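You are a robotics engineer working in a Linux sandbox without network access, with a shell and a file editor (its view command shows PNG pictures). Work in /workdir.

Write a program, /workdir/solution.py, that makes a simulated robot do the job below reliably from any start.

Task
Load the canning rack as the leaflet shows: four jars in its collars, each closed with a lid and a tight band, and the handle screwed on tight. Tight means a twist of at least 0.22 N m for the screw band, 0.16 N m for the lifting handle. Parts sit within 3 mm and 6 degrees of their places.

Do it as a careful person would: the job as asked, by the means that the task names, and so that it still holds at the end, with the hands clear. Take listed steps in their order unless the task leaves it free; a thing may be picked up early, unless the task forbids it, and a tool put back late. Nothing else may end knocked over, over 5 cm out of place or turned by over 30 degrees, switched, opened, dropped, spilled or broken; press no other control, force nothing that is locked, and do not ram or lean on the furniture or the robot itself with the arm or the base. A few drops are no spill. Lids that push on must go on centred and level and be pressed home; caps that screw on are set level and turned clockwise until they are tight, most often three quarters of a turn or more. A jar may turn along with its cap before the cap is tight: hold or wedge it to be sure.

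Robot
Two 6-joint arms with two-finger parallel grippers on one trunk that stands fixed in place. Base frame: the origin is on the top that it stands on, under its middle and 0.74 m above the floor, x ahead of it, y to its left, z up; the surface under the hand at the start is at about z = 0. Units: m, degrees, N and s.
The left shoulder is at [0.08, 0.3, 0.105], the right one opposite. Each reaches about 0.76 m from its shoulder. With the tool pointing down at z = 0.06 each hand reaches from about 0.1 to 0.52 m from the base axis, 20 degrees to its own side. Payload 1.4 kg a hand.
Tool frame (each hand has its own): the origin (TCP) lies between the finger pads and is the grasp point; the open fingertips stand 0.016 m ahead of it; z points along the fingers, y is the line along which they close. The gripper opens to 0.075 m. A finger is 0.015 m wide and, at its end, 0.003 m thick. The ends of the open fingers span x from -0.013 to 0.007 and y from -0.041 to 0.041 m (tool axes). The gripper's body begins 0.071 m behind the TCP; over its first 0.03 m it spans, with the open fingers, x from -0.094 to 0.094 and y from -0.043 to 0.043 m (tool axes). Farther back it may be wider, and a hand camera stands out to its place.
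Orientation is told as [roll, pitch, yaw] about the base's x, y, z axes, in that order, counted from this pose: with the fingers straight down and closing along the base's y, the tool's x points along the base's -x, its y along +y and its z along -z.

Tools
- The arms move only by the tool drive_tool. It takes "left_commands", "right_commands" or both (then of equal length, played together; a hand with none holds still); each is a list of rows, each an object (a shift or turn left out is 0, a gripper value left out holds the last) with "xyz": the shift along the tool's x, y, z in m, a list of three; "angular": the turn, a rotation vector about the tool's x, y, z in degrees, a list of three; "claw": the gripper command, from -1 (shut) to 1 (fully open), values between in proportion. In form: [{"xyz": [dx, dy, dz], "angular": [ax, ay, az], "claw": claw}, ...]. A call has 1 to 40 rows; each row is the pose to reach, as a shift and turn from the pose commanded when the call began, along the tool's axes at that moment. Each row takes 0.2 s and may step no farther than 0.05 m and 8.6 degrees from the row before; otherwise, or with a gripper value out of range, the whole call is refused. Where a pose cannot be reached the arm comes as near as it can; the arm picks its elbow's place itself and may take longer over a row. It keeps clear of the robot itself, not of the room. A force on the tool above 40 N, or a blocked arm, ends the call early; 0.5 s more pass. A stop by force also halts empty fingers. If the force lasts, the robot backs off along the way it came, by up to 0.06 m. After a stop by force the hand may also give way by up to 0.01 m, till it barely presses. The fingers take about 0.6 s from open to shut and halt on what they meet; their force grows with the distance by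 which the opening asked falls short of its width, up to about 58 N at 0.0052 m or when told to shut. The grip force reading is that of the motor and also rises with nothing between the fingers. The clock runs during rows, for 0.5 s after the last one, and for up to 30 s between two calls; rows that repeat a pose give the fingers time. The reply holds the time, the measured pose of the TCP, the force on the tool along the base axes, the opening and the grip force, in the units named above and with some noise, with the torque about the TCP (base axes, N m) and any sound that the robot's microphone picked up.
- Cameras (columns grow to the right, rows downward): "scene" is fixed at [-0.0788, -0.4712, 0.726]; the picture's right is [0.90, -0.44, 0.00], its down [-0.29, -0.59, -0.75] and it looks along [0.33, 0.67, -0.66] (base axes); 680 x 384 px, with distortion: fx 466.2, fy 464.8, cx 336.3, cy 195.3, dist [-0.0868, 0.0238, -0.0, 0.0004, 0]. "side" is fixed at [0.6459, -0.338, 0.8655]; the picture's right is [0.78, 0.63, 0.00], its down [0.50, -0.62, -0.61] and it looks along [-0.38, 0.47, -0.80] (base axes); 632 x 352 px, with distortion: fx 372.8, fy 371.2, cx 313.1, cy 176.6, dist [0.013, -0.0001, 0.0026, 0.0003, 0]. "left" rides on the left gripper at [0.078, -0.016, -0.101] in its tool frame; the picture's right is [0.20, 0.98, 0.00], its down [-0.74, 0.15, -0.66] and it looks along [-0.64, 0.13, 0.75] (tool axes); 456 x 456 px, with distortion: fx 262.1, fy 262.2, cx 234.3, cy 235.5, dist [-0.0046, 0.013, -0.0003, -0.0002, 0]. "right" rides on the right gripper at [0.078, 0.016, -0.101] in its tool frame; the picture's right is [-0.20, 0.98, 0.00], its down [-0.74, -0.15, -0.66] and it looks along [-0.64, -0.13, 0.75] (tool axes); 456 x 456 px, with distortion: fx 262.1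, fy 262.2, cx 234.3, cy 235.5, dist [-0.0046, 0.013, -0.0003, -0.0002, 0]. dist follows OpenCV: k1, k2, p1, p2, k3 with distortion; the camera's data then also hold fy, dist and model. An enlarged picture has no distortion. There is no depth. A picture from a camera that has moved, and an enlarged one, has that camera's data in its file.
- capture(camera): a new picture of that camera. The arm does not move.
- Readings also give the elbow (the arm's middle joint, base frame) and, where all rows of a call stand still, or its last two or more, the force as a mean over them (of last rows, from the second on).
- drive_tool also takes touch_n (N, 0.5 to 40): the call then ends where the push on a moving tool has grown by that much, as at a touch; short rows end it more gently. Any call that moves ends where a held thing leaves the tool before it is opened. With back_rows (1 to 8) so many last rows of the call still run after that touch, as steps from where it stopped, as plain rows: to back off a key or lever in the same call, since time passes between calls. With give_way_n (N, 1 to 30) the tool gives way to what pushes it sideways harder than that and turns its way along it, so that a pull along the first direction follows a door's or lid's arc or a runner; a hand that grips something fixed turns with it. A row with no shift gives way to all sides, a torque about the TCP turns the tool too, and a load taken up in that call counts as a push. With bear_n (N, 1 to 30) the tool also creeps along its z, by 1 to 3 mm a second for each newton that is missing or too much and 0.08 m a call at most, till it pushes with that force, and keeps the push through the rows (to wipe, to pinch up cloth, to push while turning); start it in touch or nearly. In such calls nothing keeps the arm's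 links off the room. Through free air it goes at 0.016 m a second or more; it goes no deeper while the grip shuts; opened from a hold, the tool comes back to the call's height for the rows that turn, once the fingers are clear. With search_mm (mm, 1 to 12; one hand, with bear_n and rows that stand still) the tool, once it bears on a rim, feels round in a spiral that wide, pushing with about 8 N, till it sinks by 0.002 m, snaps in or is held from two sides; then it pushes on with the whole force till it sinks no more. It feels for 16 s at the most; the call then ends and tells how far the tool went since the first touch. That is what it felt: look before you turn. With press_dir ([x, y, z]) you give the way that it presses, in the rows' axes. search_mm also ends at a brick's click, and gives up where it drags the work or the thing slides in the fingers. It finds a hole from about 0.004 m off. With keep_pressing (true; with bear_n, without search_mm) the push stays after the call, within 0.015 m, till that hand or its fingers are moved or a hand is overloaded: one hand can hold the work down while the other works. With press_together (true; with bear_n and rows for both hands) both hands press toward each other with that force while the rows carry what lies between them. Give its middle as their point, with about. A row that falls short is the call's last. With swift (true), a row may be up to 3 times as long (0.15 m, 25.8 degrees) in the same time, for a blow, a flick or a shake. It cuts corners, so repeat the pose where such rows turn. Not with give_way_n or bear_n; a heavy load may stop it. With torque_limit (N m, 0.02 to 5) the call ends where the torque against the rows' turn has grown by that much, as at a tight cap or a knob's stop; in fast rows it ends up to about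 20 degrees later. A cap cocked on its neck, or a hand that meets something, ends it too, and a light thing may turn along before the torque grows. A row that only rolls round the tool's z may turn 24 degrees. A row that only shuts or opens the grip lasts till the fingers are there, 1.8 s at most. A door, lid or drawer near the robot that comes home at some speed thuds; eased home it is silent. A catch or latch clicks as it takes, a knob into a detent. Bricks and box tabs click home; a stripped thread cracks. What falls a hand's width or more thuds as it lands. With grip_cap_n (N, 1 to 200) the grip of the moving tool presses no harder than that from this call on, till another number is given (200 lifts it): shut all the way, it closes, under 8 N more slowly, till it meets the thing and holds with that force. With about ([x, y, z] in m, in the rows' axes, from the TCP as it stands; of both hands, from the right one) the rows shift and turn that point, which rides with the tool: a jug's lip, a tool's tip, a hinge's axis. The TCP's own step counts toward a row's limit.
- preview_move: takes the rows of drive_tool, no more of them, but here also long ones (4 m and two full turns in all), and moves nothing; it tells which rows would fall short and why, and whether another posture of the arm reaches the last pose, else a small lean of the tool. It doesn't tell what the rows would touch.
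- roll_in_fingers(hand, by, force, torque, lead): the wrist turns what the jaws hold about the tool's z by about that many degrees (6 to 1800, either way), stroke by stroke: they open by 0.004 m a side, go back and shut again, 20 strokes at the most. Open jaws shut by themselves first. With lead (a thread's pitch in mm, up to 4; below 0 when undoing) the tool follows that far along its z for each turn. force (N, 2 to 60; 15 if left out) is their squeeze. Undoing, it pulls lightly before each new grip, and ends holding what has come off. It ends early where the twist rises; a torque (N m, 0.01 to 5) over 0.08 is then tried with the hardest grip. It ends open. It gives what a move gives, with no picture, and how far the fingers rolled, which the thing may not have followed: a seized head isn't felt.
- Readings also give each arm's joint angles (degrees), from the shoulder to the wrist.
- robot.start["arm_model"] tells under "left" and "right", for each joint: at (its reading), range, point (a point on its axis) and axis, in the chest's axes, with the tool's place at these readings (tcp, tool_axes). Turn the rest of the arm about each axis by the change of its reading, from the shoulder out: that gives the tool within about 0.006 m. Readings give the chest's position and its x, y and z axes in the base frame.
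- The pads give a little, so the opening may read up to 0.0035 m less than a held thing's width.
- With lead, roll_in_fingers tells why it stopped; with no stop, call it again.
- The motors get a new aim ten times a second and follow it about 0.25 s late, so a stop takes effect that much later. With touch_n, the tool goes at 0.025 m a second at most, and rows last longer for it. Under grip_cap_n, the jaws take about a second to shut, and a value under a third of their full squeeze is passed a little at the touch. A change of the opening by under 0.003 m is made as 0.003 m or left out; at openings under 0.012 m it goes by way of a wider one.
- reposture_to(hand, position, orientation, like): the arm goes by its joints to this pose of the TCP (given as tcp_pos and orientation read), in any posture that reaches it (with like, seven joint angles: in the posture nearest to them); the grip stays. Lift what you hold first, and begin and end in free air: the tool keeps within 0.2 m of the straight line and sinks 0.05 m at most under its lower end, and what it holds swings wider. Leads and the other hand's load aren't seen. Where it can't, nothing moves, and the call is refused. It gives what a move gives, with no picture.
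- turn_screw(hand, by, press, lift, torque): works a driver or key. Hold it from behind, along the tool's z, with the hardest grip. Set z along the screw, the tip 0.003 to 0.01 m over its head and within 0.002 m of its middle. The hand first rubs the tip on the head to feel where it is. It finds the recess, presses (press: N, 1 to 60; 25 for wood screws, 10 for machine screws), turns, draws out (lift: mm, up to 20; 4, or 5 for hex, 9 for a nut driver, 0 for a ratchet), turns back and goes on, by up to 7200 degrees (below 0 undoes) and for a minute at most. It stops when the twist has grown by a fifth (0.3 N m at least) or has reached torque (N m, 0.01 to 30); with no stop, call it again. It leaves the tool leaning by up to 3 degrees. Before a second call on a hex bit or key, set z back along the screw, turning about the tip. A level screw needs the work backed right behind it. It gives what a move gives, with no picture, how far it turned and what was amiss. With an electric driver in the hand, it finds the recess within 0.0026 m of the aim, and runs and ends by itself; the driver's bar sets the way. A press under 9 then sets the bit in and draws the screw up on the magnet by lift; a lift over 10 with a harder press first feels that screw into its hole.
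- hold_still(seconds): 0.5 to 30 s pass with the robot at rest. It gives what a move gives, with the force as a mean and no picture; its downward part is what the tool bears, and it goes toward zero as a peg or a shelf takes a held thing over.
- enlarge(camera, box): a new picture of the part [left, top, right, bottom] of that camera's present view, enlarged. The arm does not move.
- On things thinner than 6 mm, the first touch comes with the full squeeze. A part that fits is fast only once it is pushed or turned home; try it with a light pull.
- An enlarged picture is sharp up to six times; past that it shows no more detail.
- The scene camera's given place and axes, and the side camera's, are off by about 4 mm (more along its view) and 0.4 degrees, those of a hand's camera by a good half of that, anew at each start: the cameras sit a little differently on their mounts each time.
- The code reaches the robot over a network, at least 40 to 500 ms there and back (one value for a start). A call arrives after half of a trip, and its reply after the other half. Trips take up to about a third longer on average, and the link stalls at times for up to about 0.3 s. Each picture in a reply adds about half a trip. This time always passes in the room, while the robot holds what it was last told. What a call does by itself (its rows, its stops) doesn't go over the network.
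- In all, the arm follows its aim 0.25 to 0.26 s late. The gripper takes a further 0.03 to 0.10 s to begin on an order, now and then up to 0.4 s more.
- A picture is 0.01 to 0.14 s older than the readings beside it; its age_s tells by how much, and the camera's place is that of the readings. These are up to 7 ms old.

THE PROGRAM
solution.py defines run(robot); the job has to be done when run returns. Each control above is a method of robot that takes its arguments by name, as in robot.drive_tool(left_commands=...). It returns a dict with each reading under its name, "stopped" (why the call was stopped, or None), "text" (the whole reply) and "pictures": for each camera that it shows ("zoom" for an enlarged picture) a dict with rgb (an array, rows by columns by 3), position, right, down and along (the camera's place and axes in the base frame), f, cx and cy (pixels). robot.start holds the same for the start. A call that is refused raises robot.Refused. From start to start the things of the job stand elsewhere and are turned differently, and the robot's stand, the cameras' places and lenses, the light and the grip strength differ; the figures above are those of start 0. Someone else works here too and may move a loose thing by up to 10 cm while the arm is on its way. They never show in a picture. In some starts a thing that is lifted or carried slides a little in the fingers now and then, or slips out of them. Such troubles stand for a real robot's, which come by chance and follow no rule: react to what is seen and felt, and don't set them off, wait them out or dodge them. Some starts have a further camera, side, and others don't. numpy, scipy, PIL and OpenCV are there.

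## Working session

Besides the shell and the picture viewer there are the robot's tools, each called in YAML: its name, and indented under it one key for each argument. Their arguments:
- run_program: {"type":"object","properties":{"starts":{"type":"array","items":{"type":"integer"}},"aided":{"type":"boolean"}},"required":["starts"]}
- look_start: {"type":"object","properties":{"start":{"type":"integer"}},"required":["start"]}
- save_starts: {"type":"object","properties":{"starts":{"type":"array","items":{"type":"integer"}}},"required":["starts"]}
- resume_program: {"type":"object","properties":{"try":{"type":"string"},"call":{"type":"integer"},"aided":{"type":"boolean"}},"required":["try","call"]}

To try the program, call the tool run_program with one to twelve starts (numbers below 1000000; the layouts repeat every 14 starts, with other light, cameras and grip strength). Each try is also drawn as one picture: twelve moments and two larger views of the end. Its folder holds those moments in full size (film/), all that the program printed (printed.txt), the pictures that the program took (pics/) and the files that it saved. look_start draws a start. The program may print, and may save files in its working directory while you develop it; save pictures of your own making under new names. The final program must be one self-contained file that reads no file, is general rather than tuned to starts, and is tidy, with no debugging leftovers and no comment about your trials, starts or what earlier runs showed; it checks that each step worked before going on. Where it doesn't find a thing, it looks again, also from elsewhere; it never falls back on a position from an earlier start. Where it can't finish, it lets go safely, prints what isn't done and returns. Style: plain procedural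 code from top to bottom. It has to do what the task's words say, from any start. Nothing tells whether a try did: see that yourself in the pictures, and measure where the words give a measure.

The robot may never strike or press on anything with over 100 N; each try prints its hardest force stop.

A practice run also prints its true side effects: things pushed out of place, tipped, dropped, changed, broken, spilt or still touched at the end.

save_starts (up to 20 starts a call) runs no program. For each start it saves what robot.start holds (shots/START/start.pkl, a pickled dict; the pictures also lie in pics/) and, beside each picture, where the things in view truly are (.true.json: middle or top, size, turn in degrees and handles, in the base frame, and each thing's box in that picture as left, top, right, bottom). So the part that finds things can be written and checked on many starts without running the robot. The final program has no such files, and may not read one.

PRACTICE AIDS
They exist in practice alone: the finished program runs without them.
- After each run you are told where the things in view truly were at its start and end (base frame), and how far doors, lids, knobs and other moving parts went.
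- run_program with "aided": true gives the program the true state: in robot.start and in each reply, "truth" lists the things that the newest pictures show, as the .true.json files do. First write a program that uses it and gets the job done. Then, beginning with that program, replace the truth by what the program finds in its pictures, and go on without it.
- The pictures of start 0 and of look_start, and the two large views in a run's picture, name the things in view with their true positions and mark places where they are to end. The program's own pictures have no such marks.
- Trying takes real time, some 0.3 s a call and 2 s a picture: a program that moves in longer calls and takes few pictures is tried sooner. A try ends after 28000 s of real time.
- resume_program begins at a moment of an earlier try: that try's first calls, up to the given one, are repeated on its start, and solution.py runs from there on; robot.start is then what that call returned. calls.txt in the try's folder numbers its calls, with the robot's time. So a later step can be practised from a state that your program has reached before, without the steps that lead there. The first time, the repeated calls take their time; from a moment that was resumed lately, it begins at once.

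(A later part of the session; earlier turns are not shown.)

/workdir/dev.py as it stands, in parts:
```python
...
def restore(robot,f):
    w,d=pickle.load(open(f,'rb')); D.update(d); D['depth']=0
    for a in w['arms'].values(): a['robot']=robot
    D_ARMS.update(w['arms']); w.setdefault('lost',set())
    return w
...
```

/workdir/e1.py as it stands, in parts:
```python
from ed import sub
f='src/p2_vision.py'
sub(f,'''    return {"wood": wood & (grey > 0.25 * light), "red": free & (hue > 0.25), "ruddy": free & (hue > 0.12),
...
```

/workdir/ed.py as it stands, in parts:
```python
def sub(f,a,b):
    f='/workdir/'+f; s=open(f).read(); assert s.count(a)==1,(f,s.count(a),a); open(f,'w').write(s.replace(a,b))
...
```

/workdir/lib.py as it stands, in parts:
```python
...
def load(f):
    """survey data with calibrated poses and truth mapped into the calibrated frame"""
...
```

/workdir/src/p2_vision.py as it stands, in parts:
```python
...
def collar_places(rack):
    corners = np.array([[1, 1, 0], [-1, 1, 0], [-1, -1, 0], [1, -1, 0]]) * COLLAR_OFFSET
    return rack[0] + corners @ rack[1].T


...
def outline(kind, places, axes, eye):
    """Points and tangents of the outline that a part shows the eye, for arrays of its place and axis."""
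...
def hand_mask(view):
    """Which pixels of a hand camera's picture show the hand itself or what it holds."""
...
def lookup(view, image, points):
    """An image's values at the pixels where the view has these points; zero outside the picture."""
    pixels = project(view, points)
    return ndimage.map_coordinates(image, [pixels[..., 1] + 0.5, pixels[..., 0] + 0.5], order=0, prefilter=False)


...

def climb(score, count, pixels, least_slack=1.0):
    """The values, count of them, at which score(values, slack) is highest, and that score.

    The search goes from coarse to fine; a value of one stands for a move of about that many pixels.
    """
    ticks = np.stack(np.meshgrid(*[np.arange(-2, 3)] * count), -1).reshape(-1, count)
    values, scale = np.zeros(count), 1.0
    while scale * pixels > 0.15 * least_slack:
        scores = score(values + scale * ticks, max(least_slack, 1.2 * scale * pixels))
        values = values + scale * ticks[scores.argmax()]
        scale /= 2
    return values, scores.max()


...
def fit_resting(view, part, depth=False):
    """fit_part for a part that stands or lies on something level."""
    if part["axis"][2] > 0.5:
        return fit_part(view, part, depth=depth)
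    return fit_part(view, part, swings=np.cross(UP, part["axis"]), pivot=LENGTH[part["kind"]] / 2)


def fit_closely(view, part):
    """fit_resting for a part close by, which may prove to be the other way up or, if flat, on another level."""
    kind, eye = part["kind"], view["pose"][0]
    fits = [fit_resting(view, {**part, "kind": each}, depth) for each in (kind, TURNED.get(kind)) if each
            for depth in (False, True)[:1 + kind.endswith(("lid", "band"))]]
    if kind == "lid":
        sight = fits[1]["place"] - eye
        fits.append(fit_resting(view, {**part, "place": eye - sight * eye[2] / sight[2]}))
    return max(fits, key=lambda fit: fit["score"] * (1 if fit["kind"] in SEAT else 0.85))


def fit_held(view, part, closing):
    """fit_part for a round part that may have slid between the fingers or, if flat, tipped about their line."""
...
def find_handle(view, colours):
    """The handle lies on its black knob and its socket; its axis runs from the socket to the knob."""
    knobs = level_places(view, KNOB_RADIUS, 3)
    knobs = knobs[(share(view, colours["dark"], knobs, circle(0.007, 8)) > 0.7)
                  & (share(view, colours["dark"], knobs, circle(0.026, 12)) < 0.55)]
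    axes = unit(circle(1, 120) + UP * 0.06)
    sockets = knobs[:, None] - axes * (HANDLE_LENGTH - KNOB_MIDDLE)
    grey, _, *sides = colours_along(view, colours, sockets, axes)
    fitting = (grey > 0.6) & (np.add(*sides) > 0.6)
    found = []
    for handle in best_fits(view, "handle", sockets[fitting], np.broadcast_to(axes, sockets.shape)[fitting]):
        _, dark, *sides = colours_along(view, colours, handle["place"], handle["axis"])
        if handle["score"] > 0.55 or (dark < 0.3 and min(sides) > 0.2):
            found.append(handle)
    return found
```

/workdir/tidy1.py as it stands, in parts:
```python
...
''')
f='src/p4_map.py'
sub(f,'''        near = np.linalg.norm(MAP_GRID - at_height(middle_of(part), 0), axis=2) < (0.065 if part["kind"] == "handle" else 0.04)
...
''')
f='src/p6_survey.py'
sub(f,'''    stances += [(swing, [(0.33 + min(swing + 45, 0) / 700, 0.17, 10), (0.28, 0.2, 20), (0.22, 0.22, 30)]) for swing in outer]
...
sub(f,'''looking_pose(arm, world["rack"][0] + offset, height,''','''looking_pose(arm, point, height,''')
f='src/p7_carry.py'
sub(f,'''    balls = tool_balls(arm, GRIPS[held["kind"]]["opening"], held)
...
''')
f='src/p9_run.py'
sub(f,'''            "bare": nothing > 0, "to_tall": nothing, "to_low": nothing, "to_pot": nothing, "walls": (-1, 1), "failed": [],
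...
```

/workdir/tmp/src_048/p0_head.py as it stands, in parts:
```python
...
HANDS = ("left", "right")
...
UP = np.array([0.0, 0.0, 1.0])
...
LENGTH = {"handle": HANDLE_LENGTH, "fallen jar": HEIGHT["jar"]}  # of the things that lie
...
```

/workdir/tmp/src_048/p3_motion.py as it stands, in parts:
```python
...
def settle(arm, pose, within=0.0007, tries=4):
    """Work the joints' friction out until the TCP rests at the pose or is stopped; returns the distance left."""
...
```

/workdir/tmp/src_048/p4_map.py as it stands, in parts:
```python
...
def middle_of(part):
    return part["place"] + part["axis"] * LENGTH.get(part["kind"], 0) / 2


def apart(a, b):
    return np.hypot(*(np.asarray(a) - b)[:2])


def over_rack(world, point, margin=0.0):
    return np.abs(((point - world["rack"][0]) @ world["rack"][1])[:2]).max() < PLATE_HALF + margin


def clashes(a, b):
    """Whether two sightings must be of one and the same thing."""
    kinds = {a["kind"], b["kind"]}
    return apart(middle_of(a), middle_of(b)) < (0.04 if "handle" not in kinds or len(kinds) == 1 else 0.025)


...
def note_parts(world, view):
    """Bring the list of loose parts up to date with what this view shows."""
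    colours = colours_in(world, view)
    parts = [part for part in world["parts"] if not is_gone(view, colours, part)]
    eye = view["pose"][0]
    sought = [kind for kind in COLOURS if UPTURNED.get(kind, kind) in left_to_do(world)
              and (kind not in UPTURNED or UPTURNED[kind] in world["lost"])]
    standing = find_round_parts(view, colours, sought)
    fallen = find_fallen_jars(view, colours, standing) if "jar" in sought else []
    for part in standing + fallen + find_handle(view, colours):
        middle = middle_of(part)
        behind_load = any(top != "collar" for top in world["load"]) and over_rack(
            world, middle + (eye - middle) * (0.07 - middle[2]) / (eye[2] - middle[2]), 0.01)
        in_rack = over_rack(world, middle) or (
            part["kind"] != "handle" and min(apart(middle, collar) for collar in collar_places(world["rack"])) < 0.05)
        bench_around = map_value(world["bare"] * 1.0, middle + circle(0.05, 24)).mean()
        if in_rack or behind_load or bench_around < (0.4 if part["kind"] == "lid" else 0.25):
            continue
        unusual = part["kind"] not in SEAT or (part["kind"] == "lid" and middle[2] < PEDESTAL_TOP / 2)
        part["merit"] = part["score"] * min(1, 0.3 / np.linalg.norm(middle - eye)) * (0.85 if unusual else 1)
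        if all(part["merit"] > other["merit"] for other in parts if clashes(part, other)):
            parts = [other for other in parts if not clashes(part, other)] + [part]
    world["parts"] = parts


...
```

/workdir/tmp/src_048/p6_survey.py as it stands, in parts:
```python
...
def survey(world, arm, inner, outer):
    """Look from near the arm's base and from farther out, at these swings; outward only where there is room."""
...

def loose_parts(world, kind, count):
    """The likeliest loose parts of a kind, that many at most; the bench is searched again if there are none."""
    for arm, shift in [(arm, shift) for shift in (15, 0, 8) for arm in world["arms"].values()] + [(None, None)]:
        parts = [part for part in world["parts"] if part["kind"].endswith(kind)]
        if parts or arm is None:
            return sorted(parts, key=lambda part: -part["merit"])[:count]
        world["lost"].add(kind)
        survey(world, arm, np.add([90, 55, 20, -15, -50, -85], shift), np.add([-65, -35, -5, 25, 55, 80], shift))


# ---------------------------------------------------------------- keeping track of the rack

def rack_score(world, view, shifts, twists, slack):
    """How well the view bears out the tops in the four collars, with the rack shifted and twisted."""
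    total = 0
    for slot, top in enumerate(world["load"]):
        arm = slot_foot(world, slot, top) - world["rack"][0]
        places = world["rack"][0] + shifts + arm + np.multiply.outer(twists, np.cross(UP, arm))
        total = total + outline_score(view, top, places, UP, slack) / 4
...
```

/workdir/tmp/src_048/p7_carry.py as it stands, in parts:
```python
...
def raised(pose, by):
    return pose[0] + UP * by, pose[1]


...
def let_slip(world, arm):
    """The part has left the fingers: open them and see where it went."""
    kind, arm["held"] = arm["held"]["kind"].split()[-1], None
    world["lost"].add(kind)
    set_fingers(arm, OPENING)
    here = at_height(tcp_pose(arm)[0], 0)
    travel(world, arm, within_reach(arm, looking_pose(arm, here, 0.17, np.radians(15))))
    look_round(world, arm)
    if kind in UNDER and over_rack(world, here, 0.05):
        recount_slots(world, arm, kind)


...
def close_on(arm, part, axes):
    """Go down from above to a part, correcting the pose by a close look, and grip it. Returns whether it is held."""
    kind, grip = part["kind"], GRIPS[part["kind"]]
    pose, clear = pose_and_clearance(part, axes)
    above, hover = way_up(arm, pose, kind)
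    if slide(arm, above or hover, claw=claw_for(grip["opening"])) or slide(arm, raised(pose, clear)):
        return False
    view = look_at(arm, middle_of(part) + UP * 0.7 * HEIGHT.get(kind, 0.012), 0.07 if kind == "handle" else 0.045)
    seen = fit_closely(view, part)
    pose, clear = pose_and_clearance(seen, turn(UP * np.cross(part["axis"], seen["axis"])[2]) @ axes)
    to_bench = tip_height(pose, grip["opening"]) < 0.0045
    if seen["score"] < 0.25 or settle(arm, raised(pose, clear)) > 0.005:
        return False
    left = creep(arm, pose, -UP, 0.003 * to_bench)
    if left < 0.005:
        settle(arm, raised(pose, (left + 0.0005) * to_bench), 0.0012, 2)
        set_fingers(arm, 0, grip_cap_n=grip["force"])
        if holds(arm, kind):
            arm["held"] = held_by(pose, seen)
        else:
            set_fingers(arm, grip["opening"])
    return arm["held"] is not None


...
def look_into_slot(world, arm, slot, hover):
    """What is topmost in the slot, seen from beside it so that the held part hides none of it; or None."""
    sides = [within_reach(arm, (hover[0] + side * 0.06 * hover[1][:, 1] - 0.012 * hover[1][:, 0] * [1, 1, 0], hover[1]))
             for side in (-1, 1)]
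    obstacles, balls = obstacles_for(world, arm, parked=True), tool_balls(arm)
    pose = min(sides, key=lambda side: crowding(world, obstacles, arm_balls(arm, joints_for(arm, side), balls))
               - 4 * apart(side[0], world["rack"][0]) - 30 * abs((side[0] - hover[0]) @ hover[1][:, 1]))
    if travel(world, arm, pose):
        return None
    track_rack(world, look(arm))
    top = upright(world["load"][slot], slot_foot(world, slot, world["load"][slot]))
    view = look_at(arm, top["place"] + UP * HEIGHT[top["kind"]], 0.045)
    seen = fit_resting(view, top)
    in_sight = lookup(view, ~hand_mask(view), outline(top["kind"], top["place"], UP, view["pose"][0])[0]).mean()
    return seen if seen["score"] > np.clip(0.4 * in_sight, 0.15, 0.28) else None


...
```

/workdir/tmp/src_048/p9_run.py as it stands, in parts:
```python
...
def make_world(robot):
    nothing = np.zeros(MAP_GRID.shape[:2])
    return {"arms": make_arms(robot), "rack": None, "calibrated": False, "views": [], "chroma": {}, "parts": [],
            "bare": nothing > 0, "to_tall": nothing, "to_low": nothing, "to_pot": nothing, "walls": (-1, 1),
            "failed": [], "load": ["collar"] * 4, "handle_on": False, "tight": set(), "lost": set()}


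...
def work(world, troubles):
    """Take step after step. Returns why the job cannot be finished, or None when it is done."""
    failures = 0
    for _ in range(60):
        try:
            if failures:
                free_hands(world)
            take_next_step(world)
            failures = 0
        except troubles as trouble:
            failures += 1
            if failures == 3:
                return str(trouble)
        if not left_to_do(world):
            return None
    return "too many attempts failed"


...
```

```bash
cd /workdir; python3 - <<'E'
import pickle,numpy as np
np.set_printoptions(suppress=True,precision=2)
H=[];G=[]
for d,T,out in pickle.load(open('tmp/t95.pkl','rb')):
    if d.endswith('52'): print(d,T)
    for o in out:
        for r in o[2]:
            if r[3]<0.092: continue
            real=np.hypot(*(r[0]-T)[:2])<0.03 or r[1]>0.5 or (abs(r[0][0]-0.36)<0.01 and abs(r[0][1]+0.34)<0.01) or o[0]=='678_left'
            (H if real else G).append((d[-2:],r[1],r[2][0],min(r[2][2:]),r[4]))
for name,rule in (('now',lambda r:True),('side>.3',lambda r:r[3]>0.3),('side>.45',lambda r:r[3]>0.45),('side>.3 grey>.6',lambda r:r[3]>0.3 and r[2]>0.6),('side>.45 grey>.6',lambda r:r[3]>0.45 and r[2]>0.6)):
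    ok=lambda r:r[1]>0.55 or rule(r)
    print(name,sum(map(ok,H)),len(H),'ghosts',sum(map(ok,G)),[(r[0],round(r[1],2)) for r in H if not ok(r)])
E
grep -nE "part handle|shaft|handle@" runs/047_start52/log.txt | cut -c1-170 | head; python3 - <<'E'
import sys; sys.path.insert(0,'/workdir')
from lib import *
rows=[]
for d in sorted(glob.glob('/workdir/runs/04[0-7]_*')):
    for f in sorted(glob.glob(d+'/views/*_fit.pkl')):
        v=pickle.load(open(f,'rb'))
        p=v['part']
        if p['kind']=='handle' and p['place'][2]<0.03 and p['axis'][2]<0.5 and v['lens'][0,0]>300:
            v['rgb']=v['rgb'].astype(np.float32)
            fits=[fit_resting(v,{**p,'place':p['place']+s*np.cross(UP,p['axis'])}) for s in(0,-0.005,0.005)]
            b=max(fits,key=lambda x:x['score'])
            vis=lookup(v,~hand_mask(v),outline('handle',b['place'],b['axis'],v['pose'][0])[0]).mean()
            rows.append((b['score'],d[-11:],[round(x['score'],2) for x in fits],round(vis,2),(1000*(middle_of(b)-middle_of(p))).round(1)))
for r in sorted(rows,key=lambda r:r[0])[:14]: print(r[1:])
print(len(rows),max(np.abs(r[4]).max() for r in rows))
E
```

```text
047_start52 [ 0.28 -0.76  0.01]
now 124 124 ghosts 12 []
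side>.3 120 124 ghosts 7 [('47', np.float64(0.34)), ('55', np.float64(0.34)), ('57', np.float64(0.4)), ('61', np.float64(0.4))]
side>.45 117 124 ghosts 3 [('45', np.float64(0.49)), ('47', np.float64(0.34)), ('55', np.float64(0.34)), ('56', np.float64(0.4)), ('57', np.float64(0.4)), ('61', np.float64(0.4)), ('61', np.float64(0.47))]
side>.3 grey>.6 119 124 ghosts 5 [('43', np.float64(0.44)), ('47', np.float64(0.34)), ('55', np.float64(0.34)), ('57', np.float64(0.4)), ('61', np.float64(0.4))]
side>.45 grey>.6 116 124 ghosts 3 [('43', np.float64(0.44)), ('45', np.float64(0.49)), ('47', np.float64(0.34)), ('55', np.float64(0.34)), ('56', np.float64(0.4)), ('57', np.float64(0.4)), ('61', np.float64(0.4)), ('61', np.float64(0.47))]
17:[  85  147.3]   part handle [ 237.5 -736.     9.2] 0.46
358:[ 631 1088.1]   shaft_grip inf None
359:[ 631 1088.1]   shaft_grip 0.55 r [ 263.2 -742.7   17.1] q [-64.  53.  50.  71.  -6. -47.] lean 12
360:[ 636 1096.5]     fit handle@[ 238.1 -737.1    9.2] sc 0.46 ax [0.963, -0.261, 0.06] err [3.2 1.8 0.5] tilt 86 yaw -111.0 moved [-1.  -0.8  0. ]
367:[ 651 1123.8]   shaft_grip 0.06 l [171.6  -9.7  16.4] q [-75.  24. 100.  55.   1.  36.] lean 0
368:[ 651 1123.8]   shaft_grip 0.0 r [165.2 -26.5  16. ] q [ 68.  20. 107.  57.   2.   0.] lean 0
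369:[ 657 1138.7]     fit handle@[155.1 -51.3   9.2] sc 0.59 ax [0.363, 0.93, 0.06] err [-0.8 -0.9  0.5] tilt 86 yaw -27.0 moved [ 0.1 -1.6  0. ]
373:[ 665 1159.7]     fit handle@[461.  116.9 172.2] sc 0.48 ax [-0.835, -0.488, 0.254] err [-2.8 -0.7 -1.8] tilt 76 yaw 123.0 moved [-0.6  0.4 -1.3]
378:[ 674 1181.3]       fit handle@[ 252.4 -211.    87.7] sc 0.18 ax [-0.221, -0.103, 0.97] err [ 1.4 -2.3  2.1] tilt 13 yaw -65.0 moved [ 1.2 -1.3  0.1]
379:[ 674 1181.3]       fit handle@[ 249.9 -210.    87.3] sc 0.75 ax [-0.195, -0.112, 0.974] err [ 0.3 -1.9  1.9] tilt 13 yaw -65.0 moved [-0.2  0.1 -0. ]
('042_start37', [np.float64(0.31), np.float64(0.27), np.float64(0.2)], np.float64(0.8), array([0., 0., 0.]))
('047_start47', [np.float64(0.31), np.float64(0.16), np.float64(0.31)], np.float64(0.69), array([0., 0., 0.]))
('042_start28', [np.float64(0.32), np.float64(0.25), np.float64(0.13)], np.float64(0.65), array([0., 0., 0.]))
('047_start41', [np.float64(0.33), np.float64(0.21), np.float64(0.29)], np.float64(0.76), array([0., 0., 0.]))
('040_start20', [np.float64(0.33), np.float64(0.2), np.float64(0.22)], np.float64(0.61), array([ 0.3,  0. , -0. ]))
('042_start33', [np.float64(0.33), np.float64(0.32), np.float64(0.25)], np.float64(0.9), array([0., 0., 0.]))
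('040_start22', [np.float64(0.34), np.float64(0.33), np.float64(0.33)], np.float64(0.85), array([0., 0., 0.]))
('042_start36', [np.float64(0.35), np.float64(0.35), np.float64(0.24)], np.float64(0.72), array([ 0., -0.,  0.]))
('040_start27', [np.float64(0.35), np.float64(0.34), np.float64(0.25)], np.float64(0.72), array([-0.1, -0.1,  0. ]))
('047_start50', [np.float64(0.36), np.float64(0.35), np.float64(0.35)], np.float64(0.89), array([0., 0., 0.]))
('040_start19', [np.float64(0.38), np.float64(0.25), np.float64(0.26)], np.float64(1.0), array([0., 0., 0.]))
('047_start42', [np.float64(0.38), np.float64(0.22), np.float64(0.17)], np.float64(0.66), array([0. , 0.1, 0. ]))
('044_start38', [np.float64(0.39), np.float64(0.24), np.float64(0.23)], np.float64(0.91), array([0., 0., 0.]))
('040_start16', [np.float64(0.4), np.float64(0.39), np.float64(0.23)], np.float64(0.81), array([0., 0., 0.]))
52 3.9
```

```bash
cd /workdir; cat > e2.py <<'E'
from ed import sub
f='src/p2_vision.py'
sub(f,'''        fits.append(fit_resting(view, {**part, "place": eye - sight * eye[2] / sight[2]}))
''','''        fits.append(fit_resting(view, {**part, "place": eye - sight * eye[2] / sight[2]}))
    if kind in LENGTH:
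        aside = 0.005 * np.cross(UP, part["axis"])
        fits += [fit_resting(view, {**part, "place": part["place"] + side * aside}) for side in (-1, 1)]
''')
sub(f,'''def climb(score, count''','''def in_sight(view, part):
    """The share of a part's outline that the view can see."""
    return lookup(view, ~hand_mask(view), outline(part["kind"], part["place"], part["axis"], view["pose"][0])[0]).mean()


def climb(score, count''')
sub(f,'''(dark < 0.3 and min(sides) > 0.2)''','''(dark < 0.3 and min(sides) > 0.3)''')
f='src/p7_carry.py'
sub(f,'''    in_sight = lookup(view, ~hand_mask(view), outline(top["kind"], top["place"], UP, view["pose"][0])[0]).mean()
    return seen if seen["score"] > np.clip(0.4 * in_sight, 0.15, 0.28) else None
''','''    return seen if seen["score"] > np.clip(0.4 * in_sight(view, top), 0.15, 0.28) else None
''')
sub(f,'''    if seen["score"] < 0.25 or settle(arm, raised(pose, clear)) > 0.005:
''','''    if seen["score"] < max(0.25 * in_sight(view, seen), 0.17) or settle(arm, raised(pose, clear)) > 0.005:
''')
f='src/p4_map.py'
sub(f,'''        in_rack = over_rack(world, middle) or (
            part["kind"] != "handle" and min(apart(middle, collar) for collar in collar_places(world["rack"])) < 0.05)
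''','')
sub(f,'''        if in_rack or behind_load or''','''        if runs_into_rack(world, part) or behind_load or''')
sub(f,'''def clashes(a, b):''','''def runs_into_rack(world, part):
    """Whether a sighting lies too near the rack to be of a loose part on the bench."""
    middle = middle_of(part)
    if part["kind"] == "handle":
        return over_rack(world, middle, 0.007)
    return over_rack(world, middle) or min(apart(middle, collar) for collar in collar_places(world["rack"])) < 0.05


def clashes(a, b):''')
f='src/p6_survey.py'
s=open('/workdir/'+f).read(); i=s.index('def loose_parts'); j=s.index('# ---',i)
s=s[:i]+'''def loose_parts(world, kind, count):
    """The likeliest loose parts of a kind, that many at most; the bench is searched again if there are none.

    Each search goes on where the last one ended, so that the same false sighting cannot keep cutting it short.
    """
    rounds = list(product((15, 0, 8), HANDS))
    for attempt in range(len(rounds) + 1):
        parts = [part for part in world["parts"] if part["kind"].endswith(kind)]
        if parts or attempt == len(rounds):
            return sorted(parts, key=lambda part: -part["merit"])[:count]
        shift, hand = rounds[world["searches"] % len(rounds)]
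        world["searches"] += 1
        world["lost"].add(kind)
        inner, outer = np.add([90, 55, 20, -15, -50, -85], shift), np.add([-65, -35, -5, 25, 55, 80], shift)
        survey(world, world["arms"][hand], inner, outer)


'''+s[j:]
open('/workdir/'+f,'w').write(s)
sub('src/p9_run.py','''"tight": set(), "lost": set()}''','''"tight": set(), "lost": set(), "searches": 0}''')
sub('dev.py',"w.setdefault('lost',set())","w.setdefault('lost',set()); w.setdefault('searches',0)")
E
python3 e2.py; cat src/p*.py > tmp/new.py; python3 -m py_compile tmp/new.py; awk 'length>120{print NR": "length}' tmp/new.py; python3 t94.py | tail -4; grep -h "wedge" runs/047_*/log.txt | sed -E 's/.*wedge ([0-9]) (\[[^]]*\]).*/\1 \2/' | tr '\n' ';'
```

```text
807_zoom hover [ 0.453 -0.262  0.012] 0.37 close [ 0.45  -0.26   0.012] 0.1 from truth [ 0.449 -0.246  0.012] 0.18
933_zoom hover [ 0.452 -0.248  0.012] 0.68 close [ 0.452 -0.246  0.012] 0.32 from truth [ 0.452 -0.246  0.012] 0.32
1245_zoom hover [ 0.453 -0.247  0.012] 0.58 close [ 0.446 -0.245  0.012] 0.24 from truth [ 0.447 -0.245  0.012] 0.26
1296_zoom hover [ 0.452 -0.246  0.012] 0.49 close [ 0.452 -0.246  0.012] 0.4 from truth [ 0.452 -0.246  0.012] 0.4
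3 [0.07, 0.45, 0.3, 0.37];4 [0.3, 0.27, 0.22, 0.36];4 [0.19, 0.25, 0.27, 0.33];4 [0.38, 0.36, 0.3, 0.31];4 [0.26, 0.28, 0.32, 0.17];4 [0.22, 0.25, 0.33, 0.22];4 [0.28, 0.23, 0.28, 0.18];4 [0.22, 0.24, 0.16, 0.31];4 [0.29, 0.26, 0.32, 0.27];4 [0.35, 0.23, 0.22, 0.24];4 [0.26, 0.3, 0.25, 0.23];4 [0.25, 0.28, 0.27, 0.21];4 [0.33, 0.22, 0.22, 0.22];4 [0.32, 0.29, 0.3, 0.27];4 [0.28, 0.3, 0.43, 0.29];4 [0.28, 0.25, 0.36, 0.3];4 [0.26, 0.31, 0.31, 0.24];4 [0.27, 0.34, 0.33, 0.28];4 [0.31, 0.28, 0.27, 0.26];4 [0.31, 0.27, 0.27, 0.38];4 [0.22, 0.25, 0.16, 0.2];4 [0.2, 0.19, 0.29, 0.22];4 [0.23, 0.2, 0.25, 0.32];4 [0.26, 0.36, 0.21, 0.2];4 [0.26, 0.25, 0.32, 0.27];4 [0.21, 0.17, 0.27, 0.28];4 [0.25, 0.22, 0.3, 0.25];4 [0.22, 0.37, 0.33, 0.25];4 [0.19, 0.29, 0.25, 0.28];4 [0.36, 0.24, 0.27, 0.26];4 [0.34, 0.24, 0.27, 0.27];4 [0.22, 0.3, 0.27, 0.26];3 [0.08, 0.28, 0.39, 0.27];4 [0.3, 0.31, 0.27, 0.38];4 [0.35, 0.28, 0.28, 0.25];4 [0.3, 0.34, 0.26, 0.34];4 [0.25, 0.33, 0.41, 0.36];4 [0.33, 0.28, 0.37, 0.28];4 [0.35, 0.34, 0.29, 0.27];4 [0.26, 0.32, 0.24, 0.26];3 [0.36, 0.26, 0.28, 0.14];4 [0.25, 0.27, 0.21, 0.27];4 [0.23, 0.3, 0.31, 0.23];4 [0.31, 0.23, 0.25, 0.21];4 [0.26, 0.3, 0.33, 0.23];4 [0.32, 0.26, 0.41, 0.28];4 [0.31, 0.28, 0.34, 0.2];3 [0.08, 0.36, 0.29, 0.31];
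```

```bash
cd /workdir; cat > t97.py <<'E'
import pickle,glob,sys,numpy as np
def wrap(a): return (a+180)%360-180
A=[]
for d in sorted(glob.glob('runs/%s_start*'%sys.argv[1])):
    before={}; last={}
    for f in sorted(glob.glob(d+'/views/*.pkl')):
        v=pickle.load(open(f,'rb'))
        if v['T'] is None: continue
        jars=[t for t in v['truth'] if t['name'].startswith('curr')]
        for b in v['truth']:
            if not b['name'].startswith('screw') or not 0.062<b['centre'][2]<0.072: continue
            j=[t for t in jars if np.hypot(*np.subtract(t['centre'],b['centre'])[:2])<0.006]
            if not j: continue
            key=next((k for k in last if np.hypot(k[0]-b['centre'][0],k[1]-b['centre'][1])<0.025),tuple(b['centre'][:2]))
            rel=wrap(b['yaw']-j[0]['yaw']); last[key]=rel
            p=v.get('part')
            if p and p['kind']=='band' and np.linalg.norm((v['T'][0]+v['T'][1]@np.array(b['centre'])-p['place'])[:2])<0.01: before[key]=rel
    g=[-wrap(last[k]-before[k]) for k in before]; A+=g; print(d[-2:],g)
print(np.mean(A),np.std(A))
E
python3 t97.py 047
```

```text
41 [3.0, 3.0, 3.0, 4.0]
42 [3.0, 2.0, 3.0, 3.0]
43 [3.0, 4.0, 3.0, 2.0]
44 [1.0, 3.0, 3.0, 3.0]
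45 [4.0, 2.0, 4.0, 4.0]
46 [2.0, 3.0, 4.0, 3.0]
47 [3.0, 2.0, 4.0, 4.0]
48 [3.0, 2.0, 3.0, 4.0]
49 [2.0, 4.0, 3.0, 4.0]
50 [2.0, 3.0, 4.0, 3.0]
51 [2.0, 2.0, 3.0, 3.0]
52 [3.0, 4.0, 2.0, 3.0]
3.0 0.7637626158259734
```

```bash
cd /workdir; cat > e3.py <<'E'
from ed import sub
sub('src/p7_carry.py','''    kind, arm["held"] = arm["held"]["kind"].split()[-1], None
''','''    kind, arm["held"] = arm["held"]["kind"].split()[-1], None
    print(f"A {kind} slipped from the fingers.")
''')
sub('src/p9_run.py','''                return str(trouble)
''','''                return str(trouble)
            print(f"Trying again, as {trouble}.")
''')
E
python3 e3.py; cat exp.py; ./mk.sh exp.py
```

```text
def main(robot):
    _run(robot)
```

run_program:
  starts: [62,47]
  aided: true

```text
start 62: the program ran to its end; ended at 1294 s after 716 calls; force stops 0; side effects: none; picture: runs/049_start62/film.png
truly, at the start (base frame, m): canning rack middle [0.347, 0.112, 0.012], turned -89.0 degrees; currant jelly jar middle [0.203, 0.251, 0.032], turned 93.0 degrees; sealing lid middle [0.247, 0.426, 0.026], turned -80.0 degrees; currant jelly jar middle [0.122, 0.082, 0.032], turned 41.0 degrees; sealing lid middle [0.261, 0.343, 0.026], turned -80.0 degrees; currant jelly jar middle [0.139, -0.058, 0.032], turned -115.0 degrees; sealing lid middle [0.278, -0.165, 0.026], turned -102.0 degrees; currant jelly jar middle [0.215, 0.038, 0.032], turned -93.0 degrees; sealing lid middle [0.261, -0.247, 0.026], turned -102.0 degrees; lifting handle middle [0.457, -0.243, 0.012], turned -3.0 degrees; screw band middle [0.16, 0.548, 0.007], turned -120.0 degrees; screw band middle [0.352, 0.347, 0.007], turned 60.0 degrees; screw band middle [0.403, -0.163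, 0.007], turned -52.0 degrees; screw band middle [0.065, -0.166, 0.007], turned 0.0 degrees; lid stand middle [0.27, -0.206, 0.012], turned -102.0 degrees; handle stand middle [0.44, -0.065, 0.011], turned -90.0 degrees
truly, at the end (base frame, m): canning rack middle [0.346, 0.107, 0.012], turned -90.0 degrees; currant jelly jar middle [0.299, 0.061, 0.036], turned 175.0 degrees; sealing lid middle [0.391, 0.062, 0.067], turned -44.0 degrees; currant jelly jar middle [0.3, 0.153, 0.036], turned -112.0 degrees; sealing lid middle [0.392, 0.153, 0.067], turned -2.0 degrees; currant jelly jar middle [0.392, 0.152, 0.036], turned 53.0 degrees; sealing lid middle [0.3, 0.153, 0.067], turned -16.0 degrees; currant jelly jar middle [0.391, 0.062, 0.036], turned 5.0 degrees; sealing lid middle [0.299, 0.06, 0.067], turned 15.0 degrees; lifting handle middle [0.346, 0.107, 0.067], turned -34.0 degrees; screw band middle [0.3, 0.153, 0.064], turned -151.0 degrees; screw band middle [0.391, 0.062, 0.064], turned 25.0 degrees; screw band middle [0.299, 0.061, 0.064], turned 12.0 degrees; screw band middle [0.392, 0.152, 0.064], turned 16.0 degrees; lid stand middle [0.254, 0.384, 0.012], turned -80.0 degrees; lid stand middle [0.27, -0.206, 0.012], turned -102.0 degrees
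The rack is loaded: four jars with lids and tight bands, and the handle is tight.

start 47: the program ran to its end; ended at 1625 s after 788 calls; force stops 0; side effects: none; picture: runs/049_start47/film.png
truly, at the start (base frame, m): canning rack middle [0.175, -0.079, 0.012], turned 25.0 degrees; currant jelly jar middle [0.062, 0.083, 0.032], turned -6.0 degrees; sealing lid middle [0.165, 0.169, 0.026], turned -105.0 degrees; currant jelly jar middle [0.357, 0.127, 0.032], turned 105.0 degrees; sealing lid middle [0.143, 0.088, 0.026], turned -105.0 degrees; currant jelly jar middle [0.238, -0.282, 0.032], turned 121.0 degrees; sealing lid middle [0.275, -0.368, 0.026], turned -90.0 degrees; currant jelly jar middle [0.341, -0.156, 0.032], turned 92.0 degrees; sealing lid middle [0.275, -0.452, 0.026], turned -90.0 degrees; lifting handle middle [0.388, -0.289, 0.017], turned 32.0 degrees; screw band middle [0.467, 0.02, 0.007], turned -21.0 degrees; screw band middle [0.431, 0.214, 0.007], turned -93.0 degrees; screw band middle [0.362, -0.478, 0.007], turned 34.0 degrees; screw band middle [0.139, -0.419, 0.007], turned -26.0 degrees; handle stand middle [0.378, -0.251, 0.011], turned -104.0 degrees; lid stand middle [0.275, -0.41, 0.012], turned -90.0 degrees
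truly, at the end (base frame, m): canning rack middle [0.178, -0.08, 0.012], turned 24.0 degrees; currant jelly jar middle [0.156, -0.141, 0.036], turned -75.0 degrees; sealing lid middle [0.202, -0.02, 0.067], turned -2.0 degrees; currant jelly jar middle [0.203, -0.02, 0.036], turned -139.0 degrees; sealing lid middle [0.117, -0.058, 0.067], turned 77.0 degrees; currant jelly jar middle [0.238, -0.104, 0.036], turned -28.0 degrees; sealing lid middle [0.156, -0.142, 0.067], turned 144.0 degrees; currant jelly jar middle [0.117, -0.058, 0.036], turned -100.0 degrees; sealing lid middle [0.237, -0.104, 0.067], turned 159.0 degrees; lifting handle middle [0.178, -0.08, 0.067], turned -15.0 degrees; screw band middle [0.117, -0.058, 0.064], turned 147.0 degrees; screw band middle [0.203, -0.02, 0.064], turned 4.0 degrees; screw band middle [0.238, -0.104, 0.064], turned -69.0 degrees; screw band middle [0.156, -0.141, 0.064], turned 105.0 degrees; lid stand middle [0.275, -0.41, 0.012], turned -90.0 degrees; lid stand middle [0.154, 0.128, 0.012], turned -105.0 degrees
The rack is loaded: four jars with lids and tight bands, and the handle is tight.
```

```bash
cd /workdir; for d in runs/049_*; do echo "== $d"; cat $d/printed.txt; grep -nE "STOP|pick_up False|put_in_slot False|sits False|let_slip|SEARCH|Error|stand_up|fit handle" $d/log.txt | cut -c1-160 | head -24; done; python3 t97.py 049
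```

```text
== runs/049_start47
The rack is loaded: four jars with lids and tight bands, and the handle is tight.
79:[ 163  325.9] SEARCH jar
354:[ 664 1327.1]     fit handle@[ 351.9 -245.4    9.2] sc 0.31 ax [0.61, -0.79, 0.06] err [-1.8 -0.3 -4.5] tilt 92 yaw 32.0 moved [-1.5  0.4  0. ]
355:[ 664 1327.1]     fit handle@[ 353.2 -245.6    9.2] sc 0.25 ax [0.597, -0.8, 0.06] err [-1.1 -1.  -4.5] tilt 92 yaw 32.0 moved [3.9 3.2 0. ]
356:[ 664 1327.1]     fit handle@[ 352.9 -247.2    9.2] sc 0.24 ax [0.613, -0.788, 0.06] err [-0.5 -1.9 -4.5] tilt 92 yaw 32.0 moved [-4.4 -4.3  0. ]
357:[ 673 1340.8]   pick_up False r [ 362.7 -258.5  116.1] q [ 6.  7. 98. 69. 10. 58.] lean 12 F [0.2, -0.4, 0.2] M [0.05, -0.02, -0.02] w 0.0298 g 0.1
361:[ 678 1353.2]     fit handle@[ 354.7 -245.3    9.2] sc 0.43 ax [0.581, -0.812, 0.06] err [-0.5 -2.3 -4.5] tilt 92 yaw 32.0 moved [ 0.3 -0.4  0. ]
362:[ 678 1353.2]     fit handle@[ 350.7 -248.3    9.2] sc 0.28 ax [0.626, -0.777, 0.06] err [-2.  -3.5 -4.5] tilt 92 yaw 32.0 moved [ 0.3 -0.5  0. ]
363:[ 678 1353.2]     fit handle@[ 359.8 -242.3    9.2] sc 0.23 ax [0.53, -0.846, 0.06] err [ 1.8 -1.2 -4.5] tilt 92 yaw 32.0 moved [ 1.3 -0.3  0. ]
373:[ 704 1406.7]     fit handle@[293.6  33.8   9.2] sc 0.42 ax [0.798, -0.6, 0.06] err [-1.6 -0.6  0.5] tilt 86 yaw 63.0 moved [-0.   0.7  0. ]
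374:[ 704 1406.7]     fit handle@[293.6  33.9   9.2] sc 0.24 ax [0.778, -0.626, 0.06] err [-2.7 -1.9  0.5] tilt 86 yaw 63.0 moved [3.  4.8 0. ]
375:[ 704 1406.7]     fit handle@[293.7  33.7   9.2] sc 0.42 ax [0.798, -0.6, 0.06] err [-1.6 -0.6  0.5] tilt 86 yaw 63.0 moved [-3.  -3.3  0. ]
379:[ 713 1426.7]     fit handle@[396.8   7.7 141.3] sc 0.45 ax [-0.141, -0.809, 0.571] err [-0.  -1.2 -0.3] tilt 56 yaw 135.0 moved [ 0.9 -0.5 -0.5]
384:[ 725 1456.4]       fit handle@[175.6 -79.4  87.8] sc 0.23 ax [-0.062, -0.119, 0.991] err [ 0.  -0.3  1.3] tilt 9 yaw -20.0 moved [ 0.3 -0.5 -0. ]
385:[ 725 1456.4]       fit handle@[177.9 -79.2  88. ] sc 0.68 ax [-0.086, -0.121, 0.989] err [ 1.1 -0.3  1.4] tilt 9 yaw -20.0 moved [-0.1  0.1 -0. ]
389:[ 728 1460.0]       fit handle@[181.2 -79.6  45.3] sc 0.20 err [ 1.8 -1.   1.3] tilt 1 yaw -20.0 moved [ 0.2  0.1 -0. ]
390:[ 728 1460.0]       fit handle@[180.9 -79.8  45.3] sc 0.60 err [ 1.6 -1.1  1.3] tilt 1 yaw -20.0 moved [ 0.1 -0.2  0. ]
400:[ 738 1485.0]     fit handle@[178.5 -80.5  16.4] sc 0.50 err [ 1.3 -0.9  0.4] tilt 0 yaw 96.0 moved [ 0.8 -0.3  0. ]
403:[ 748 1511.7]     fit handle@[178.3 -80.4  15.5] sc 0.48 err [ 1.2 -0.8  0.5] tilt 0 yaw -147.0 moved [-0.1  0.1  0. ]
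406:[ 757 1536.7]     fit handle@[178.2 -80.5  14.7] sc 0.45 err [ 1.  -0.8 -0.3] tilt 0 yaw -31.0 moved [-0.2 -0.1  0. ]
409:[ 765 1560.8]     fit handle@[178.2 -80.4  13.8] sc 0.49 err [ 1.  -0.8 -0.2] tilt 0 yaw 84.0 moved [0.  0.1 0. ]
412:[ 773 1584.9]     fit handle@[178.3 -80.8  13. ] sc 0.49 err [ 1.2 -1.1 -0. ] tilt 0 yaw -161.0 moved [ 0.2 -0.4  0. ]
413:[ 777 1597.8]          STOP {'bear_n': 12, 'torque_limit': 0.16} stopped in row 31 (right hand): the torque grew by the amount asked; the commanded pose is 
416:[ 780 1605.5]     fit handle@[177.9 -80.7  12.3] sc 0.51 err [ 0.8 -1.1  0.3] tilt 0 yaw -8.0 moved [-0.4  0.1  0. ]
417:[ 784 1612.8]          STOP {'bear_n': 12, 'torque_limit': 0.28} stopped in row 5 (right hand): the torque grew by the amount asked; the commanded pose is n
== runs/049_start62
The rack is loaded: four jars with lids and tight bands, and the handle is tight.
348:[ 622 1097.1]     fit handle@[ 453.6 -303.     9.2] sc 0.41 ax [-0.041, 0.997, 0.06] err [ 1.8 -1.4  0.5] tilt 86 yaw -3.0 moved [0.  0.6 0. ]
349:[ 622 1097.1]     fit handle@[ 453.3 -303.1    9.2] sc 0.28 ax [-0.011, 0.998, 0.06] err [ 3.1 -1.4  0.5] tilt 86 yaw -3.0 moved [-5.2  0.3  0. ]
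350:[ 622 1097.1]     fit handle@[ 453.7 -303.     9.2] sc 0.25 ax [-0.059, 0.996, 0.06] err [ 0.9 -1.5  0.5] tilt 86 yaw -3.0 moved [5.1 0.7 0. ]
354:[ 631 1115.5]     fit handle@[395.8  -6.3 138.9] sc 0.47 ax [-0.139, 0.815, 0.562] err [ 0.  -1.8 -2.1] tilt 57 yaw -90.0 moved [-0.8  0.4 -0.8]
359:[ 643 1137.3]       fit handle@[340.6 111.6  87.7] sc 0.11 ax [-0.056, 0.038, 0.998] err [-5.6  4.7 -2.5] tilt 6 yaw -40.0 moved [-4.2  4.4 -0.4]
360:[ 643 1137.3]       fit handle@[347.3 106.3  88.3] sc 0.50 ax [-0.082, 0.046, 0.996] err [-0.4 -0.1 -2. ] tilt 6 yaw -40.0 moved [ 0.  -0.2  0. ]
364:[ 646 1139.9]       fit handle@[343.6 104.1  45.7] sc 0.16 err [-0.5  0.4 -2.3] tilt 0 yaw -39.0 moved [-0.1  1.1  0. ]
365:[ 646 1139.9]       fit handle@[343.9 102.9  45.7] sc 0.63 ax [-0.003, 0.017, 1.0] err [-0.4 -0.2 -2.3] tilt 0 yaw -39.0 moved [ 0.3 -0.3  0. ]
375:[ 655 1160.6]     fit handle@[343.7 104.1  16.4] sc 0.39 err [-0.5 -1.9  0.4] tilt 0 yaw 87.0 moved [0.9 0.4 0. ]
378:[ 663 1181.6]     fit handle@[343.9 104.1  15.6] sc 0.34 err [-0.3 -1.9  0.6] tilt 0 yaw -147.0 moved [0.2 0.  0. ]
381:[ 672 1203.3]     fit handle@[343.2 103.7  14.7] sc 0.39 err [-1.  -2.3 -0.3] tilt 0 yaw -22.0 moved [-0.7 -0.4  0. ]
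384:[ 681 1225.3]     fit handle@[343.3 104.   13.9] sc 0.40 err [-0.8 -1.  -0.1] tilt 0 yaw 103.0 moved [0.1 0.3 0. ]
387:[ 691 1248.6]     fit handle@[343.5 103.9  13.1] sc 0.37 err [-0.6 -1.1  0.1] tilt 0 yaw -133.0 moved [ 0.2 -0.1  0. ]
390:[ 701 1271.8]     fit handle@[343.2 103.8  12.3] sc 0.44 err [-1.  -1.2  0.3] tilt 0 yaw -7.0 moved [-0.4 -0.1  0. ]
391:[ 705 1277.8]          STOP {'bear_n': 12, 'torque_limit': 0.16} stopped in row 4 (left hand): the torque grew by the amount asked; the commanded pose is no
394:[ 708 1280.7]     fit handle@[343.4 103.9  12.2] sc 0.40 err [-0.8 -1.1  0.2] tilt 0 yaw -27.0 moved [0.2 0.1 0. ]
395:[ 712 1286.8]          STOP {'bear_n': 12, 'torque_limit': 0.28} stopped in row 5 (left hand): the torque grew by the amount asked; the commanded pose is no
47 [3.0, 3.0, 3.0, 3.0]
62 [3.0, 2.0, 3.0, 3.0]
2.875 0.33071891388307384
```

```bash
cd /workdir; diff <(cat tmp/src_048/p*.py) <(cat src/p*.py); tail -3 solution.py
```

```text
458a459,463
> def in_sight(view, part):
>     """The share of a part's outline that the view can see."""
>     return lookup(view, ~hand_mask(view), outline(part["kind"], part["place"], part["axis"], view["pose"][0])[0]).mean()
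> 
> 
508a514,516
>     if kind in LENGTH:
>         aside = 0.005 * np.cross(UP, part["axis"])
>         fits += [fit_resting(view, {**part, "place": part["place"] + side * aside}) for side in (-1, 1)]
574c582,583
<             "grey": free & (yellow < -0.12) & (hue < 0.1)}
---
>             "grey": free & (yellow < -0.12) & (hue < 0.1),
>             "warm": free & (yellow > -0.1) & (hue < 0.08)}  # wood in light or in shade, where it looks like gold
638c647
<             for name, side in (("grey", 0), ("dark", 0), ("wood", -1), ("wood", 1))]
---
>             for name, side in (("grey", 0), ("dark", 0), ("warm", -1), ("warm", 1))]
653c662
<         if handle["score"] > 0.55 or (dark < 0.3 and min(sides) > 0.2):
---
>         if handle["score"] > 0.55 or (dark < 0.3 and min(sides) > 0.3):
877a887,894
> def runs_into_rack(world, part):
>     """Whether a sighting lies too near the rack to be of a loose part on the bench."""
>     middle = middle_of(part)
>     if part["kind"] == "handle":
>         return over_rack(world, middle, 0.007)
>     return over_rack(world, middle) or min(apart(middle, collar) for collar in collar_places(world["rack"])) < 0.05
> 
> 
914,915d930
<         in_rack = over_rack(world, middle) or (
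<             part["kind"] != "handle" and min(apart(middle, collar) for collar in collar_places(world["rack"])) < 0.05)
917c932
<         if in_rack or behind_load or bench_around < (0.4 if part["kind"] == "lid" else 0.25):
---
>         if runs_into_rack(world, part) or behind_load or bench_around < (0.4 if part["kind"] == "lid" else 0.25):
1297,1298c1312,1317
<     """The likeliest loose parts of a kind, that many at most; the bench is searched again if there are none."""
<     for arm, shift in [(arm, shift) for shift in (15, 0, 8) for arm in world["arms"].values()] + [(None, None)]:
---
>     """The likeliest loose parts of a kind, that many at most; the bench is searched again if there are none.
> 
>     Each search goes on where the last one ended, so that the same false sighting cannot keep cutting it short.
>     """
>     rounds = list(product((15, 0, 8), HANDS))
>     for attempt in range(len(rounds) + 1):
1300c1319
<         if parts or arm is None:
---
>         if parts or attempt == len(rounds):
1301a1321,1322
>         shift, hand = rounds[world["searches"] % len(rounds)]
>         world["searches"] += 1
1303c1324,1325
<         survey(world, arm, np.add([90, 55, 20, -15, -50, -85], shift), np.add([-65, -35, -5, 25, 55, 80], shift))
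---
>         inner, outer = np.add([90, 55, 20, -15, -50, -85], shift), np.add([-65, -35, -5, 25, 55, 80], shift)
>         survey(world, world["arms"][hand], inner, outer)
1526a1549
>     print(f"A {kind} slipped from the fingers.")
1563c1586
<     if seen["score"] < 0.25 or settle(arm, raised(pose, clear)) > 0.005:
---
>     if seen["score"] < max(0.25 * in_sight(view, seen), 0.17) or settle(arm, raised(pose, clear)) > 0.005:
1684,1685c1707
<     in_sight = lookup(view, ~hand_mask(view), outline(top["kind"], top["place"], UP, view["pose"][0])[0]).mean()
<     return seen if seen["score"] > np.clip(0.4 * in_sight, 0.15, 0.28) else None
---
>     return seen if seen["score"] > np.clip(0.4 * in_sight(view, top), 0.15, 0.28) else None
2170c2192
<             "failed": [], "load": ["collar"] * 4, "handle_on": False, "tight": set(), "lost": set()}
---
>             "failed": [], "load": ["collar"] * 4, "handle_on": False, "tight": set(), "lost": set(), "searches": 0}
2215a2238
>             print(f"Trying again, as {trouble}.")
    log('END')
def main(robot):
    _run(robot)
```

```bash
cd /workdir && cat mk.sh && ./mk.sh && mkdir -p tmp/src_050 && cp src/*.py tmp/src_050/ && cp solution.py tmp/solution_050.py && wc solution.py && tail -60 solution.py && python -m pyflakes solution.py; grep -n -i "truth\|aided\|pickle\|open(" solution.py
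```

```text
#!/bin/sh
# usage: mk.sh exp.py  -> dev build ; mk.sh -> final build
cd /workdir
if [ -n "$1" ]; then cat src/p*.py dev.py "$@" > solution.py; else cat src/p*.py > solution.py; fi
python3 -m py_compile solution.py
  2255  13790 110442 solution.py
    """What is not done yet, in the leaflet's order."""
    jars = world["load"].count("collar")
    lids = jars + world["load"].count("jar")
    bands = len({0, 1, 2, 3} - world["tight"])
    return ["jar"] * jars + ["lid"] * lids + ["band"] * bands + ["handle"] * ("handle" not in world["tight"])


def take_next_step(world):
    kind = left_to_do(world)[0]
    loose = [slot for slot, top in enumerate(world["load"]) if top == "band" and slot not in world["tight"]]
    if not world["calibrated"]:
        get_bearings(world)
    elif loose:
        screw_band(world, loose[0])
    elif kind == "handle":
        mount_handle(world)
    else:
        fill_slot(world, kind)


def free_hands(world):
    """Set down whatever is held, and draw both arms away from the work."""
    for arm in world["arms"].values():
        if arm["held"]:
            set_aside(world, arm, arm)
    for arm in world["arms"].values():
        park(world, arm)


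def work(world, troubles):
    """Take step after step. Returns why the job cannot be finished, or None when it is done."""
    failures = 0
    for _ in range(60):
        try:
            if failures:
                free_hands(world)
            take_next_step(world)
            failures = 0
        except troubles as trouble:
            failures += 1
            if failures == 3:
                return str(trouble)
            print(f"Trying again, as {trouble}.")
        if not left_to_do(world):
            return None
    return "too many attempts failed"


def run(robot):
    world = make_world(robot)
    troubles = (RuntimeError, ValueError, cv2.error, robot.Refused)
    reason = work(world, troubles)
    if reason:
        print(f"Not finished, as {reason}. Still to be fitted: {', '.join(left_to_do(world))}.")
    else:
        print("The rack is loaded: four jars with lids and tight bands, and the handle is tight.")
    try:
        free_hands(world)
    except troubles as trouble:
        print(f"The hands could not be drawn clear, as {trouble}.")
python3.13: No module named pyflakes
```

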